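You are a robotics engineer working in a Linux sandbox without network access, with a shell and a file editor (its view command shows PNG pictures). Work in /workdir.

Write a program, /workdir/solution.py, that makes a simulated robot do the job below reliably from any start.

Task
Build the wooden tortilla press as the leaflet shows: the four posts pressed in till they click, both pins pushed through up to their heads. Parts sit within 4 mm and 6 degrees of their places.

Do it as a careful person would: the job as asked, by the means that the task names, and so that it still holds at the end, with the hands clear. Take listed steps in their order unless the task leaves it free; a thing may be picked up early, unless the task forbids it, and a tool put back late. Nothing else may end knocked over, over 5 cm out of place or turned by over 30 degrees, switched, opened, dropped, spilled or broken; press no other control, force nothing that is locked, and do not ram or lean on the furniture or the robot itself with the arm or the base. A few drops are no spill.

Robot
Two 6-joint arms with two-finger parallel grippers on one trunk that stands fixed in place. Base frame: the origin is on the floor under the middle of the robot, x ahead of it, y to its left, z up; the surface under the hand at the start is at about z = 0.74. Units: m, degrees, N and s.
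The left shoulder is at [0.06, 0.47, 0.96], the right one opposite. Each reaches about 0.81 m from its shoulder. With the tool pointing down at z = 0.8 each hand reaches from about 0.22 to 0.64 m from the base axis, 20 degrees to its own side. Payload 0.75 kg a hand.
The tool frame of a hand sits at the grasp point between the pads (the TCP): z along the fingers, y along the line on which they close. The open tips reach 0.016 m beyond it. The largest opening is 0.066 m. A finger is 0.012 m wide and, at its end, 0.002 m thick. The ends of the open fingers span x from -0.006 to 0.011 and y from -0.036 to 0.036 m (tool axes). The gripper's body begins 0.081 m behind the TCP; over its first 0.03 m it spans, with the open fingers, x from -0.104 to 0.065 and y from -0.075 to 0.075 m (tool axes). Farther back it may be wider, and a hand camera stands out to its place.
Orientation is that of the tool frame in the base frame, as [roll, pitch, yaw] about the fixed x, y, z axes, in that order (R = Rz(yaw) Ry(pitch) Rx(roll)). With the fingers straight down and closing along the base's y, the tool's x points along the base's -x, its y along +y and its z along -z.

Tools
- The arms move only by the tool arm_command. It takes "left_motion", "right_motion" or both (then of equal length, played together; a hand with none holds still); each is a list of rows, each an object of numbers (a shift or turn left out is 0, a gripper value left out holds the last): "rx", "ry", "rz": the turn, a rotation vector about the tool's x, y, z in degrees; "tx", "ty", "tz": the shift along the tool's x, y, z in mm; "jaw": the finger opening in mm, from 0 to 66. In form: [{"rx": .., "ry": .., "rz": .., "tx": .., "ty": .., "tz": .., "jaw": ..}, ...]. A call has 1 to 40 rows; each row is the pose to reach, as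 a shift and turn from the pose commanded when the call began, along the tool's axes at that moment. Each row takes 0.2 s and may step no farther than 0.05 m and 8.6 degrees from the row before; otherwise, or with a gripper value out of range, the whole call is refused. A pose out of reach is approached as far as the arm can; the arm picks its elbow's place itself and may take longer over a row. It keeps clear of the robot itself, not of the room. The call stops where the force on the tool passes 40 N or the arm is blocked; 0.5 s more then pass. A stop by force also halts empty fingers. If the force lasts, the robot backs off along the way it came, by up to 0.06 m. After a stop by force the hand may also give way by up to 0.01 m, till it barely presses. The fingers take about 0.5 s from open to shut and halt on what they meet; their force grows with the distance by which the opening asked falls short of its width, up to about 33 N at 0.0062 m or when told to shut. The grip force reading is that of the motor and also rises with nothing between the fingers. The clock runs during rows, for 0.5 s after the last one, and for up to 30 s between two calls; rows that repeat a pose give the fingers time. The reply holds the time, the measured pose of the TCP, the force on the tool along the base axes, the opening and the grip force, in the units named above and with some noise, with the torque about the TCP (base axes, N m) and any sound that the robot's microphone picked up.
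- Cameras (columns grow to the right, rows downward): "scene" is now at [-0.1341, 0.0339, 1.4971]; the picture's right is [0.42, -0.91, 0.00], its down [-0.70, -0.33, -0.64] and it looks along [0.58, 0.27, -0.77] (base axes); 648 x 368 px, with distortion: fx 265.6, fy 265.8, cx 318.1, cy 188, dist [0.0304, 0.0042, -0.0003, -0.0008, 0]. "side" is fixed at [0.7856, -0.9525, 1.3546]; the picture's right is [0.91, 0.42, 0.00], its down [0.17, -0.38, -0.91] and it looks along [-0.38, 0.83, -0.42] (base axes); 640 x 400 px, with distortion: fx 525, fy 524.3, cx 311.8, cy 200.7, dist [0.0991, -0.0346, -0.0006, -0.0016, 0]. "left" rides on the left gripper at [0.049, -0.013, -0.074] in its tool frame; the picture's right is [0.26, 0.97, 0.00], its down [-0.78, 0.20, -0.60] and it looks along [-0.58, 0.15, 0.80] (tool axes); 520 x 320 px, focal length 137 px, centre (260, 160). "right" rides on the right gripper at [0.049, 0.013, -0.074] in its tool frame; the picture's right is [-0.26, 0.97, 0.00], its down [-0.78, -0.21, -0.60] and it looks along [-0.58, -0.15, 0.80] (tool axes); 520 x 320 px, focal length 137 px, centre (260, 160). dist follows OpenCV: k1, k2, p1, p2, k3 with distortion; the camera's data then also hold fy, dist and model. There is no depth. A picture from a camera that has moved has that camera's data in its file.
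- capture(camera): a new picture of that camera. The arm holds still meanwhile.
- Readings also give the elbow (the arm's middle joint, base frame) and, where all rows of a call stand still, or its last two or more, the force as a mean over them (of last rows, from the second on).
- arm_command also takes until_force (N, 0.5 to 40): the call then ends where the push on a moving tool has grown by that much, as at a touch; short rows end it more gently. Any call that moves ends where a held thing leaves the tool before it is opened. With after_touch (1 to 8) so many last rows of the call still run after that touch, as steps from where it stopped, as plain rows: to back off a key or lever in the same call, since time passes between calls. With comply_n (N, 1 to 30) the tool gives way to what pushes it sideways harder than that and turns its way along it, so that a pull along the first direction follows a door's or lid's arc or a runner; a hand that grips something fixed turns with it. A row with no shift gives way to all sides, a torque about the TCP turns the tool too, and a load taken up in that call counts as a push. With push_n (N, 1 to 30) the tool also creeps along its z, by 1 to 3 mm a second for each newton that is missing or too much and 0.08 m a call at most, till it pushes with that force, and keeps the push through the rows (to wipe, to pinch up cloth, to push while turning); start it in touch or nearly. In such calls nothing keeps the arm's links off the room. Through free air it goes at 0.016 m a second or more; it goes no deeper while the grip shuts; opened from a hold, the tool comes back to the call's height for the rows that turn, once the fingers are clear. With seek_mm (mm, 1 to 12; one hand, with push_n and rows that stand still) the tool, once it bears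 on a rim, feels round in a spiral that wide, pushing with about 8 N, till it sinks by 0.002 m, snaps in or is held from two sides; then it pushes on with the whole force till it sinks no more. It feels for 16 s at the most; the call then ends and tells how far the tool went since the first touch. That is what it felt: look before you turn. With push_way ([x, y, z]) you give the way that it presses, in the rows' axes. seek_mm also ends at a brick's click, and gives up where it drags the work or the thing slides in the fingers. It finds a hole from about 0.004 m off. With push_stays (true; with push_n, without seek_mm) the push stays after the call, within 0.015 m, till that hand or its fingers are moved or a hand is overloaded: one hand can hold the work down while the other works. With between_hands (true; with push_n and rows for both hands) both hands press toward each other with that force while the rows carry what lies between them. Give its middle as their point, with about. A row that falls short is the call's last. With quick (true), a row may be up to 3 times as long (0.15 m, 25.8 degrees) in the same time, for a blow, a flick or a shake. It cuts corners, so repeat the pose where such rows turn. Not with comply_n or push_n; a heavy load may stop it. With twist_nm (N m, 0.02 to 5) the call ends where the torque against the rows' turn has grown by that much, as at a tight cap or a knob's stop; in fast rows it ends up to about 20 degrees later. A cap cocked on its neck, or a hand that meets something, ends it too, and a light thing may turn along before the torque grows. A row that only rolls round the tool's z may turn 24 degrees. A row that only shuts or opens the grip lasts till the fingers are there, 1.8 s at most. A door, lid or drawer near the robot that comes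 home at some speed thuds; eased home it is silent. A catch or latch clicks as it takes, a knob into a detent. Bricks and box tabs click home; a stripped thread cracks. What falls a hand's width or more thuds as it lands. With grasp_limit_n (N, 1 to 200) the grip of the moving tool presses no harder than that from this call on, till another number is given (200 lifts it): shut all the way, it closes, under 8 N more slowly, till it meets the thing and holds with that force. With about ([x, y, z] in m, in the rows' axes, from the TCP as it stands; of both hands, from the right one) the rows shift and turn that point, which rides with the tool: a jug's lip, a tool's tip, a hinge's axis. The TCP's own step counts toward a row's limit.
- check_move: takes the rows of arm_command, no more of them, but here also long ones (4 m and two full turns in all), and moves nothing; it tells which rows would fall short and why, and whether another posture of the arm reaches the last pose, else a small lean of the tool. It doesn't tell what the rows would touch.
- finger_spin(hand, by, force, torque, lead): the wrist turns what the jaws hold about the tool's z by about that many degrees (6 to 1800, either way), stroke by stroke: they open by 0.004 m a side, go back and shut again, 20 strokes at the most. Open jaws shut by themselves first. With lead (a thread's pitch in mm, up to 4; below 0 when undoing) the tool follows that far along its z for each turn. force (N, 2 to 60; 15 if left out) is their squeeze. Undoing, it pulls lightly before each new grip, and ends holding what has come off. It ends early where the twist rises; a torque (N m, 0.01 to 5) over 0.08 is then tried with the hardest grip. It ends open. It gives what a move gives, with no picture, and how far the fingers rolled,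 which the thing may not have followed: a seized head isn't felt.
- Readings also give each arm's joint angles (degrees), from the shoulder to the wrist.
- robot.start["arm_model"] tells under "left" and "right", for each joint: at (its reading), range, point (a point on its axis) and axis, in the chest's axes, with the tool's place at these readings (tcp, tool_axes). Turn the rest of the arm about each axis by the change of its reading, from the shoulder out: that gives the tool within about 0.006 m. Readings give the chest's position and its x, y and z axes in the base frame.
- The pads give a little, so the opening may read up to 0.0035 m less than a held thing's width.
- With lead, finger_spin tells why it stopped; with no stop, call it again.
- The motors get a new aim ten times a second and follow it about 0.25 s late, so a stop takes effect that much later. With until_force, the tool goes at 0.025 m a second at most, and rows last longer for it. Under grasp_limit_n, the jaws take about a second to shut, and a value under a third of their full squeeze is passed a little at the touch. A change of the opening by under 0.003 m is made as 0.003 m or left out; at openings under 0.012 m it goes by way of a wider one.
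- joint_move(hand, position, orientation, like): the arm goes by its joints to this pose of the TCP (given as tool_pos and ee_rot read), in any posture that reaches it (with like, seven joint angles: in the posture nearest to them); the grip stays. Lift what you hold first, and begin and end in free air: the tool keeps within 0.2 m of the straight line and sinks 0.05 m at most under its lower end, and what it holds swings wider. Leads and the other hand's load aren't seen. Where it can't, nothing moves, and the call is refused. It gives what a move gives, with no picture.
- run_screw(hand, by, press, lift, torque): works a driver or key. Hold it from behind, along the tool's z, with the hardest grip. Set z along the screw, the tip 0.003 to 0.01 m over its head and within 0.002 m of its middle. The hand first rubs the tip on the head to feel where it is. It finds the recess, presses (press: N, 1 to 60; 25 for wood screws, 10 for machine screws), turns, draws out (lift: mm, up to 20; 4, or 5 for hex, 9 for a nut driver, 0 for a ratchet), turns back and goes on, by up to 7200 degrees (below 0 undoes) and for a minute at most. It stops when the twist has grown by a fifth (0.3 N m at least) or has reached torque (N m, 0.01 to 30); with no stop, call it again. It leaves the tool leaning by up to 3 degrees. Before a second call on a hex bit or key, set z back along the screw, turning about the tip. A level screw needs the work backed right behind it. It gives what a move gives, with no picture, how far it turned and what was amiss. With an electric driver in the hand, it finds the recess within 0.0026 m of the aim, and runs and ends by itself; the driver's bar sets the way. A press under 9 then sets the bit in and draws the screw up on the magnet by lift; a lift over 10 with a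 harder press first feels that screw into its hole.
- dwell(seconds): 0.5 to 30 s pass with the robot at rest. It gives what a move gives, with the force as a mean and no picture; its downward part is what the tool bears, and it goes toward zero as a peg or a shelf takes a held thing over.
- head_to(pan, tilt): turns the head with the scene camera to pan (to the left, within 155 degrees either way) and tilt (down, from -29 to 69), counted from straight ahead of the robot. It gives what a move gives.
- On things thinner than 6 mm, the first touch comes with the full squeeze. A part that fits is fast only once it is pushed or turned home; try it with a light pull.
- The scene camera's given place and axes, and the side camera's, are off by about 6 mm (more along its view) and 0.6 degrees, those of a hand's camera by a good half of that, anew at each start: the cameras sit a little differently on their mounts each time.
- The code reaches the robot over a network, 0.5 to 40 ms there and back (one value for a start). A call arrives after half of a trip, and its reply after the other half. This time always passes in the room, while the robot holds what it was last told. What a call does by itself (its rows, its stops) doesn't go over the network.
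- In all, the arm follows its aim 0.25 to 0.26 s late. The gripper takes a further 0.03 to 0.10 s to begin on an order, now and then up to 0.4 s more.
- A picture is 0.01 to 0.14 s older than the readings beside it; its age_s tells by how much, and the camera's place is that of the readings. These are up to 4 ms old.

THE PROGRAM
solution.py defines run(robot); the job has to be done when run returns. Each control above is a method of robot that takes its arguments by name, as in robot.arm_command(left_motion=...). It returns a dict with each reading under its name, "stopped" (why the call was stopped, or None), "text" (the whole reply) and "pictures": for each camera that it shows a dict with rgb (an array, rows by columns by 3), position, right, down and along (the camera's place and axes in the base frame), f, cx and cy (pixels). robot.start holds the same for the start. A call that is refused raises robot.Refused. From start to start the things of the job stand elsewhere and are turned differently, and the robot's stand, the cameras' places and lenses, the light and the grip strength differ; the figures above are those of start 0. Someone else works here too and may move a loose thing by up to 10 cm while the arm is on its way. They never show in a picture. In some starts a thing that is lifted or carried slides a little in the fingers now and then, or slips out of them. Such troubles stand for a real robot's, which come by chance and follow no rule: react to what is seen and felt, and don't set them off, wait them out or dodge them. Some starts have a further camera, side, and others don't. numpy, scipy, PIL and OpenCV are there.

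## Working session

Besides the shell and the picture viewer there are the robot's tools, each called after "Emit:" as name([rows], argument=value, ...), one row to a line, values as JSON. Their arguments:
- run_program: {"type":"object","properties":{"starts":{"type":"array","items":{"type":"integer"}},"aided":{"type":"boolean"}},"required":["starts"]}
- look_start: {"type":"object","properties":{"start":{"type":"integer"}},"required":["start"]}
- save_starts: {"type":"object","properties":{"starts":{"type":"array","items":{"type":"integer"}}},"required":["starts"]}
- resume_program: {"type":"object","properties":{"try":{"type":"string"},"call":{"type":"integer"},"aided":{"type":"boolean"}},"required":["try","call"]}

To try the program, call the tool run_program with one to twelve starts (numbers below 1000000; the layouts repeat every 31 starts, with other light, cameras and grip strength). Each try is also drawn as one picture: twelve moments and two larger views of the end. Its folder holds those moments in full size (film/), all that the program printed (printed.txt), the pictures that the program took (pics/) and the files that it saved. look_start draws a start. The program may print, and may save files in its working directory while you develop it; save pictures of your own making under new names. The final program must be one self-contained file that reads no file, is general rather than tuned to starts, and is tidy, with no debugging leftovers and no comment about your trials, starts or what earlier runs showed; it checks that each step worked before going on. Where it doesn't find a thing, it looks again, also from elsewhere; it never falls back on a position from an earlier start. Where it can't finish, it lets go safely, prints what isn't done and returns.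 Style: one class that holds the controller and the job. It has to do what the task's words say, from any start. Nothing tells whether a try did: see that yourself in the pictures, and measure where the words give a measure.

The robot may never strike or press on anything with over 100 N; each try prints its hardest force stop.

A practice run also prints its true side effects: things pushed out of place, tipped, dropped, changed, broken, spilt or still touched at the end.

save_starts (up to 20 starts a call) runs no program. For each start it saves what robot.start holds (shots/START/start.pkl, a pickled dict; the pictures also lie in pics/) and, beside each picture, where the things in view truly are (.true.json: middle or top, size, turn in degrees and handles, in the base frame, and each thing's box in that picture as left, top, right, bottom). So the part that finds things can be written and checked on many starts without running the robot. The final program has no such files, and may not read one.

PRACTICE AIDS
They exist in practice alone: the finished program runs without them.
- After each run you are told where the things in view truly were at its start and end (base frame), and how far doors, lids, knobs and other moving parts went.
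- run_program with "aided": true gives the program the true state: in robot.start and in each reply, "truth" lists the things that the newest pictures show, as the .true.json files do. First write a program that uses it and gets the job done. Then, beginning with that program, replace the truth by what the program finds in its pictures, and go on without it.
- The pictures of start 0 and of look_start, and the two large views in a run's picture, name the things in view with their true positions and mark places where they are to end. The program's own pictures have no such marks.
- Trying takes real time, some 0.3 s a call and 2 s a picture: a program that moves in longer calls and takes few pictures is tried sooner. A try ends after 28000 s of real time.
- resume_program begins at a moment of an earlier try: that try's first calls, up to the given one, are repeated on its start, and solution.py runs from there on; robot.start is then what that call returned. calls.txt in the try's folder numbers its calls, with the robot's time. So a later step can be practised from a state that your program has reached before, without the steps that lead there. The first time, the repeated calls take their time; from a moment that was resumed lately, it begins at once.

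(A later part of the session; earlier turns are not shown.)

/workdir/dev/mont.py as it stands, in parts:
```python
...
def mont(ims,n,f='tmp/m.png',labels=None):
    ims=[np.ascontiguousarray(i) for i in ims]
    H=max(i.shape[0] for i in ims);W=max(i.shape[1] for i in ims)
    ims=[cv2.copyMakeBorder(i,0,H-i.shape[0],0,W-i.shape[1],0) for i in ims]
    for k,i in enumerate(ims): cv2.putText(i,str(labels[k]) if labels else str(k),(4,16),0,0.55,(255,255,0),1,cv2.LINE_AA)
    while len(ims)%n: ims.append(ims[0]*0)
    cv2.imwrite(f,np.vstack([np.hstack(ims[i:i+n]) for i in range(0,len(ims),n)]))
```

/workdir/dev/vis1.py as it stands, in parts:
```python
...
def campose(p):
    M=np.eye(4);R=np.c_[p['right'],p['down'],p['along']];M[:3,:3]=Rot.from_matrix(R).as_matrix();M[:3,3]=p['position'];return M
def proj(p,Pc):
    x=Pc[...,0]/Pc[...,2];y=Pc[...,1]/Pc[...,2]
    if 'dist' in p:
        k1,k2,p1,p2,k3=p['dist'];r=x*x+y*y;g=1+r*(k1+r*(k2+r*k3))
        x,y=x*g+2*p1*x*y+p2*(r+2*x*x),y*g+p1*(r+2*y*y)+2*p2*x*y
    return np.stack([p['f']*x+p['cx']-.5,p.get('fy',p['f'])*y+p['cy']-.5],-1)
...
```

View /workdir/tmp/m.png

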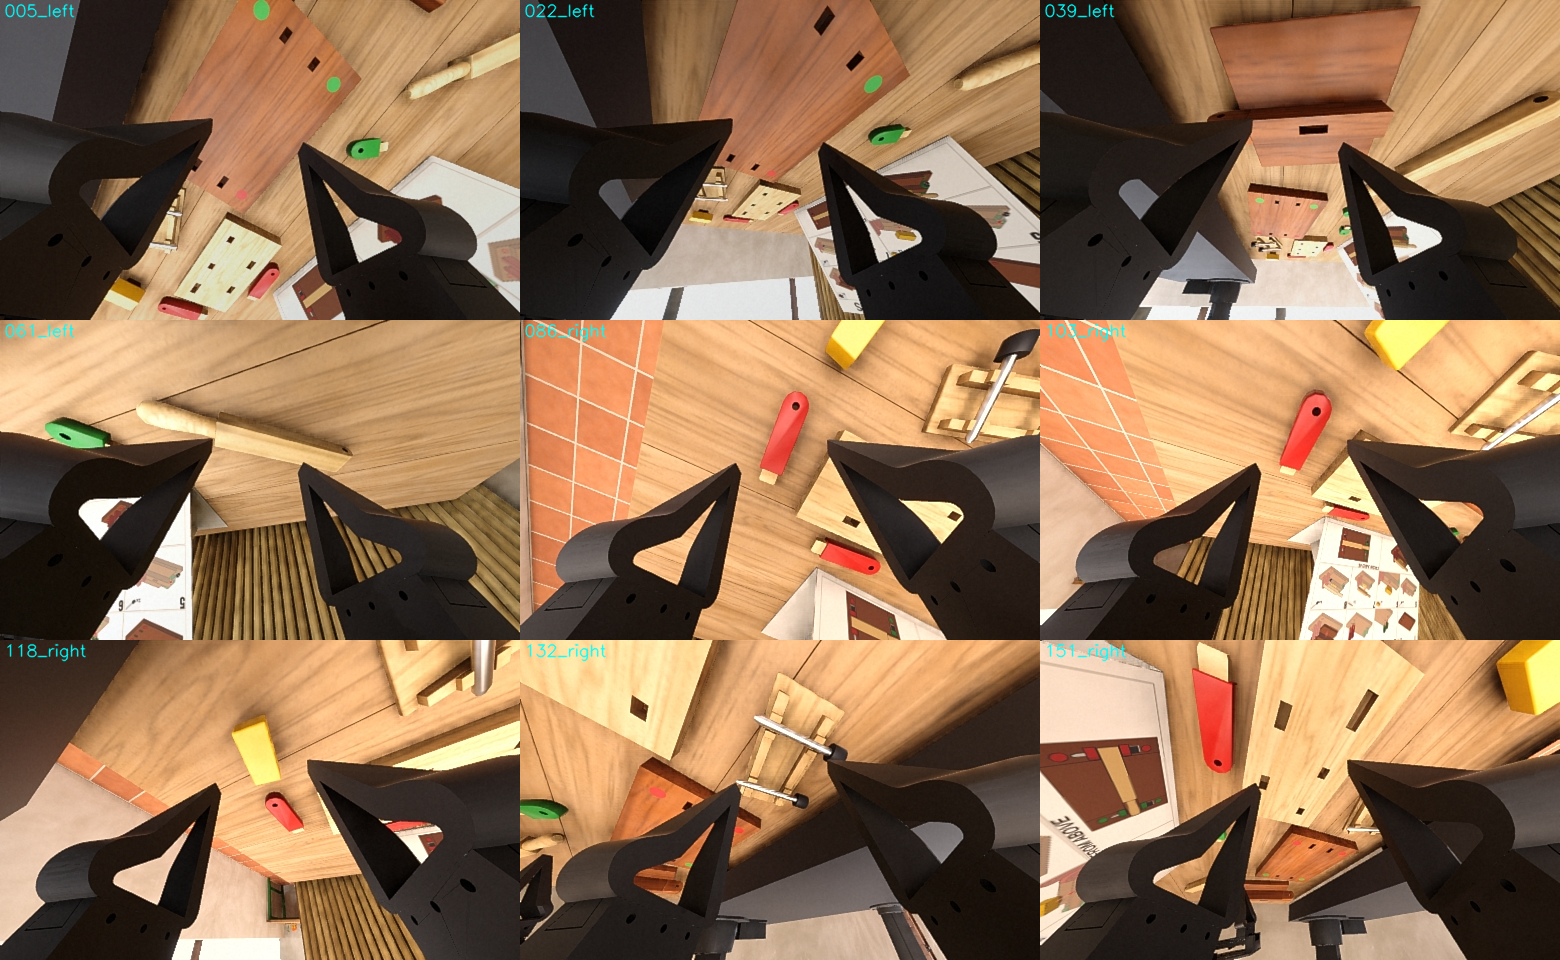

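View /workdir/tmp/m2.png

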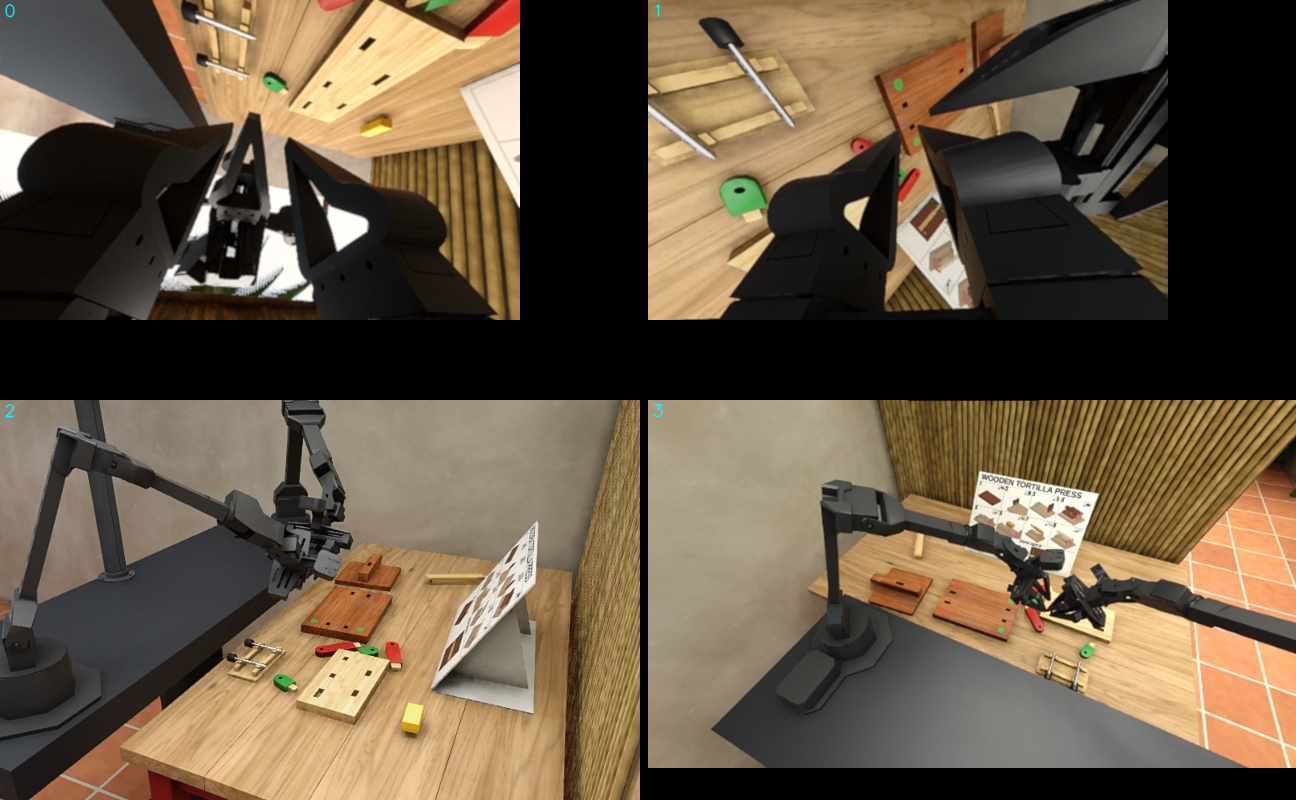

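```bash
cd /workdir && cat > tmp/a.py <<'E'
import cv2,pickle,json,glob
from dev.vis1 import *
np.set_printoptions(suppress=True,precision=3,linewidth=200)
ims=[]
for s in (0,):
  st=pickle.load(open(f'shots/{s}/start.pkl','rb'))
  for c in('scene','side'):
    p=st['pictures'][c];C=campose(p)
    im=cv2.resize(np.clip(255*(p['rgb'][...,::-1]/255.)**.5,0,255).astype(np.uint8),None,fx=1.5,fy=1.5)
    for x,z,col in((0.17,0.833,(0,255,0)),(0.17,0.78,(0,0,255)),(0.2,0.833,(255,0,0)),(0.15,.74,(0,255,255))):
        P=np.array([[x,y,z] for y in np.arange(-.7,.71,.05)]);uv=proj(p,tf(inv(C),P))
        for u in uv: cv2.circle(im,tuple(np.round((u+.5)*1.5).astype(int)),1,col,-1)
    ims.append(im)
from dev.mont import mont
mont(ims,2)
zs=set()
for s in range(31):
    t=json.load(open(f'shots/{s}/pics/000_scene.true.json'))['things'];zs|={x['foot_top_z'][0] for x in t if x['name']=='press base'}
    st=pickle.load(open(f'shots/{s}/start.pkl','rb'))
    if s<6: print(st['chest position'],st['chest axes'],st['arm_model']['left'] if s==0 else '')
print(zs)
E
./py tmp/a.py
```

```text
[0.0001, -0.0, 0.96] [[1.0, -0.0002, 0.0], [0.0002, 1.0, 0.0], [0.0, 0.0, 1.0]] {'at': [50.66, 10.16, 0.0, 78.75, 0.0, 92.41, 50.38], 'range': [[-175.0, 175.0], [-104.0, 70.0], [0.0, 0.0], [2.0, 178.0], [-175.0, 175.0], [-105.0, 126.0], [-175.0, 175.0]], 'point': [[0.06, 0.47, -0.048], [0.06, 0.47, 0.0], [0.06, 0.47, 0.0], [0.1307, 0.3838, 0.2848], [0.2575, 0.2291, 0.2886], [0.3208, 0.1518, 0.2905], [0.3193, 0.1537, 0.1858]], 'axis': [[0.0, 0.0, -1.0], [0.7734, 0.6339, 0.0], [0.0, 0.0, 0.0], [0.7734, 0.6339, 0.0], [-0.6338, 0.7733, -0.019], [0.7734, 0.6339, 0.0], [0.0146, -0.0179, 0.9997]], 'slides': [False, False, False, False, False, False, False], 'tcp': [0.318, 0.1554, 0.0908], 'tool_axes': [[-0.9999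, 0.004, 0.0139], [0.0042, 0.9998, 0.0178], [-0.0138, 0.0179, -0.9997]]}
[-0.0001, -0.0001, 0.9597] [[1.0, -0.0002, 0.0], [0.0002, 1.0, 0.0], [0.0, 0.0, 1.0]] 
[-0.0, 0.0, 0.9599] [[1.0, -0.0002, 0.0], [0.0002, 1.0, 0.0], [0.0, 0.0, 1.0]] 
[0.0, -0.0, 0.96] [[1.0, -0.0002, 0.0], [0.0002, 1.0, 0.0], [0.0, 0.0, 1.0]] 
[-0.0, 0.0001, 0.96] [[1.0, -0.0002, 0.0], [0.0002, 1.0, 0.0], [0.0, 0.0, 1.0]] 
[-0.0001, 0.0, 0.96] [[1.0, -0.0002, 0.0], [0.0002, 1.0, 0.0], [0.0, 0.0, 1.0]] 
{0.74}
```

View /workdir/tmp/m.png

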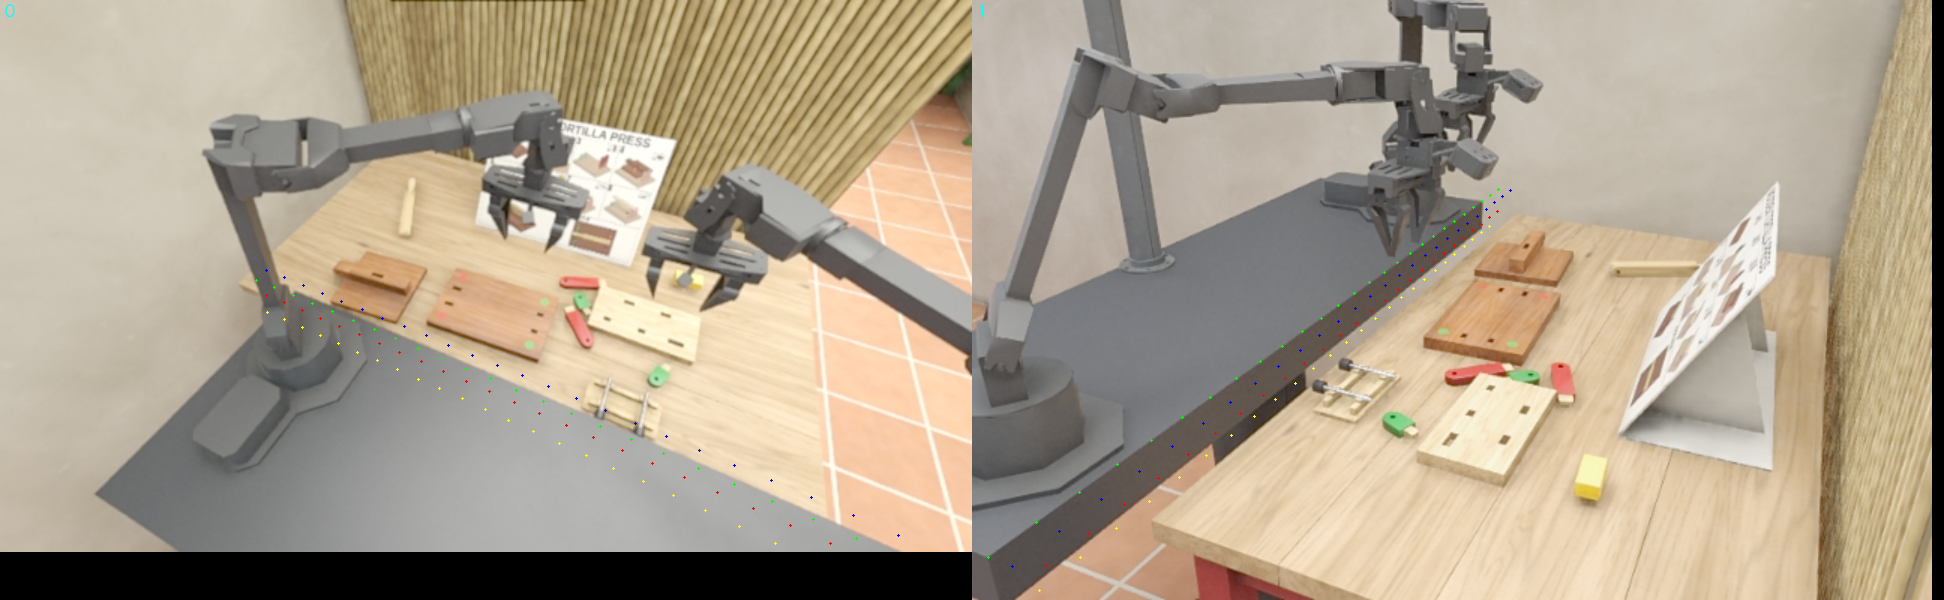

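```bash
cd /workdir && cat > tmp/a.py <<'E'
import cv2,pickle,json,glob
from dev.fit1 import *
from dev.mont import mont
np.set_printoptions(suppress=True,precision=2,linewidth=200)
S={'L':np.array([.06,.47]),'R':np.array([.06,-.47])}
for s in range(31):
    t={}
    for f in glob.glob(f'shots/{s}/pics/*.true.json'):
        for x in json.load(open(f))['things']: t[(x['name'],tuple(x['centre']))]=x
    o=f'{s:2d} '
    for x in sorted(t.values(),key=lambda x:x['name']):
        c=np.array(x['centre'][:2]);n=x['name']
        if n=='press base':
            a=np.radians(x['yaw']);R=np.array([[np.cos(a),-np.sin(a)],[np.sin(a),np.cos(a)]])
            o+='base y%4d G%.2f R%.2f|'%(x['yaw'],*[max(np.linalg.norm(c+R@[u,v]-S['L']) for v in(-.0235,.0235)) for u in(-.102,.102)])
        elif n in('short post','tall post','pressure block','press lever','top plate','steel pin'):
            d={k:np.linalg.norm(c-v) for k,v in S.items()};k=min(d,key=d.get)
            o+=' %s:%s%.2f'%(n.split()[0 if 'post' in n else 1][:2],k,d[k])
    print(o)
ims=[]
for s in(0,3,7):
  st=pickle.load(open(f'shots/{s}/start.pkl','rb'))
  for c in('left',):
    p=st['pictures'][c]
    ims.append(cv2.resize(np.clip(255*(p['rgb'][90:270,110:400,::-1]/255.)**.5,0,255).astype(np.uint8),None,fx=3,fy=3,interpolation=cv2.INTER_CUBIC))
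L=pickle.load(open('runs/008_start3/log.pkl','rb'))
for e in L:
    if e[0]=='cap' and e[1]=='left' and len(ims)<6:
        p=e[3]['pictures']['left'];ims.append(cv2.resize(np.clip(255*(p['rgb'][90:270,110:400,::-1]/255.)**.5,0,255).astype(np.uint8),None,fx=3,fy=3,interpolation=cv2.INTER_CUBIC))
mont([ims[0],ims[3],ims[4],ims[5]],2)
E
./py tmp/a.py
```

```text
 0 base y  93 G0.48 R0.35| le:L0.55 bl:R0.65 sh:L0.59 sh:R0.44 pi:R0.46 pi:R0.40 ta:L0.62 ta:L0.55 pl:L0.26
 1 base y -96 G0.55 R0.67| le:L0.56 bl:R0.60 sh:R0.31 sh:L0.41 pi:R0.45 pi:R0.40 ta:R0.37 ta:R0.56 pl:L0.32
 2 base y -90 G0.34 R0.47| le:L0.39 bl:L0.56 sh:L0.50 sh:R0.63 pi:R0.51 pi:R0.44 ta:R0.36 ta:L0.55 pl:L0.22
 3 base y -95 G0.37 R0.51| le:L0.49 bl:R0.28 sh:L0.51 sh:L0.61 pi:R0.44 pi:R0.39 ta:R0.56 ta:R0.38 pl:L0.26
 4 base y -90 G0.48 R0.63| le:L0.57 bl:R0.65 sh:L0.62 sh:R0.53 pi:R0.37 pi:R0.31 ta:R0.36 ta:R0.46 pl:L0.32
 5 base y-100 G0.37 R0.46| le:L0.50 bl:R0.44 sh:R0.33 sh:R0.53 pi:R0.49 pi:R0.42 ta:R0.69 ta:L0.61 pl:L0.23
 6 base y  90 G0.57 R0.45| le:L0.57 bl:L0.68 sh:L0.37 sh:R0.66 pi:R0.46 pi:R0.40 ta:L0.64 ta:R0.40 pl:L0.31
 7 base y  -8 G0.44 R0.59| le:L0.57 bl:R0.63 sh:R0.41 sh:R0.33 pi:R0.48 pi:R0.42 ta:R0.57 ta:R0.50 pl:L0.28
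 8 base y-109 G0.41 R0.49| le:L0.54 bl:R0.45 sh:R0.35 sh:L0.60 pi:R0.50 pi:R0.43 ta:L0.54 ta:R0.66 pl:L0.25
 9 base y 159 G0.50 R0.31| le:L0.55 bl:R0.35 sh:R0.50 sh:R0.42 pi:R0.49 pi:R0.42 ta:L0.66 ta:L0.60 pl:L0.26
10 base y   5 G0.44 R0.58| le:L0.58 bl:L0.67 sh:R0.57 sh:L0.45 pi:R0.36 pi:R0.31 ta:R0.51 ta:R0.60 pl:L0.37
11 base y -91 G0.39 R0.53| le:L0.55 bl:R0.36 sh:L0.60 sh:R0.59 pi:R0.41 pi:R0.37 ta:R0.61 ta:R0.29 pl:L0.27
12 base y -87 G0.40 R0.56| le:L0.46 bl:R0.31 sh:R0.62 sh:R0.67 pi:R0.47 pi:R0.41 ta:L0.56 ta:R0.33 pl:L0.27
13 base y 173 G0.50 R0.32| le:L0.50 bl:R0.54 sh:R0.43 sh:R0.66 pi:L0.47 pi:R0.52 ta:L0.44 ta:R0.43 pl:L0.32
14 base y -90 G0.42 R0.57| le:L0.54 bl:R0.47 sh:L0.59 sh:R0.57 pi:R0.45 pi:R0.38 ta:L0.63 ta:R0.32 pl:L0.28
15 base y -89 G0.39 R0.52| le:L0.52 bl:R0.61 sh:L0.55 sh:R0.70 pi:R0.52 pi:R0.48 ta:R0.49 ta:R0.40 pl:L0.31
16 base y -93 G0.44 R0.59| le:L0.55 bl:R0.56 sh:R0.47 sh:L0.59 pi:R0.39 pi:R0.36 ta:R0.63 ta:R0.24 pl:L0.25
17 base y 144 G0.59 R0.38| le:L0.61 bl:R0.65 sh:R0.55 sh:R0.67 pi:R0.47 pi:R0.42 ta:R0.36 ta:R0.41 pl:L0.30
18 base y 164 G0.65 R0.45| le:L0.56 bl:R0.58 sh:L0.32 sh:R0.63 pi:L0.55 pi:R0.50 ta:R0.46 ta:R0.51 pl:L0.35
19 base y  65 G0.36 R0.36| le:L0.51 bl:L0.68 sh:R0.48 sh:L0.51 pi:L0.47 pi:R0.51 ta:L0.40 ta:R0.44 pl:L0.36
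20 base y   9 G0.39 R0.55| le:L0.52 bl:R0.52 sh:L0.59 sh:L0.49 pi:R0.53 pi:R0.46 ta:L0.43 ta:L0.65 pl:L0.33
21 base y -90 G0.44 R0.55| le:L0.55 bl:R0.59 sh:L0.32 sh:R0.72 pi:R0.47 pi:R0.42 ta:L0.66 ta:R0.68 pl:L0.34
22 base y  90 G0.62 R0.51| le:L0.61 bl:R0.53 sh:L0.50 sh:L0.46 pi:R0.51 pi:R0.46 ta:R0.47 ta:R0.69 pl:L0.32
23 base y -93 G0.42 R0.54| le:L0.54 bl:R0.36 sh:R0.40 sh:L0.67 pi:R0.47 pi:R0.41 ta:R0.61 ta:R0.64 pl:L0.28
24 base y   2 G0.30 R0.45| le:L0.44 bl:R0.55 sh:L0.52 sh:R0.48 pi:L0.44 pi:L0.51 ta:L0.60 ta:R0.40 pl:L0.30
25 base y  87 G0.61 R0.48| le:L0.57 bl:R0.36 sh:R0.48 sh:R0.70 pi:R0.46 pi:R0.42 ta:R0.42 ta:L0.68 pl:L0.36
26 base y-169 G0.53 R0.40| le:L0.47 bl:R0.34 sh:L0.61 sh:R0.46 pi:R0.50 pi:R0.43 ta:R0.44 ta:R0.59 pl:L0.32
27 base y  -3 G0.29 R0.47| le:L0.51 bl:L0.55 sh:R0.37 sh:L0.43 pi:L0.49 pi:R0.48 ta:R0.55 ta:R0.66 pl:L0.30
28 base y  89 G0.58 R0.41| le:L0.51 bl:R0.59 sh:R0.33 sh:L0.62 pi:R0.43 pi:R0.37 ta:R0.56 ta:R0.65 pl:L0.31
29 base y -91 G0.43 R0.52| le:L0.32 bl:L0.59 sh:L0.40 sh:R0.53 pi:L0.54 pi:R0.52 ta:L0.54 ta:R0.40 pl:L0.38
30 base y -90 G0.44 R0.55| le:L0.53 bl:L0.65 sh:R0.59 sh:R0.43 pi:R0.53 pi:R0.47 ta:L0.49 ta:L0.39 pl:L0.30
```

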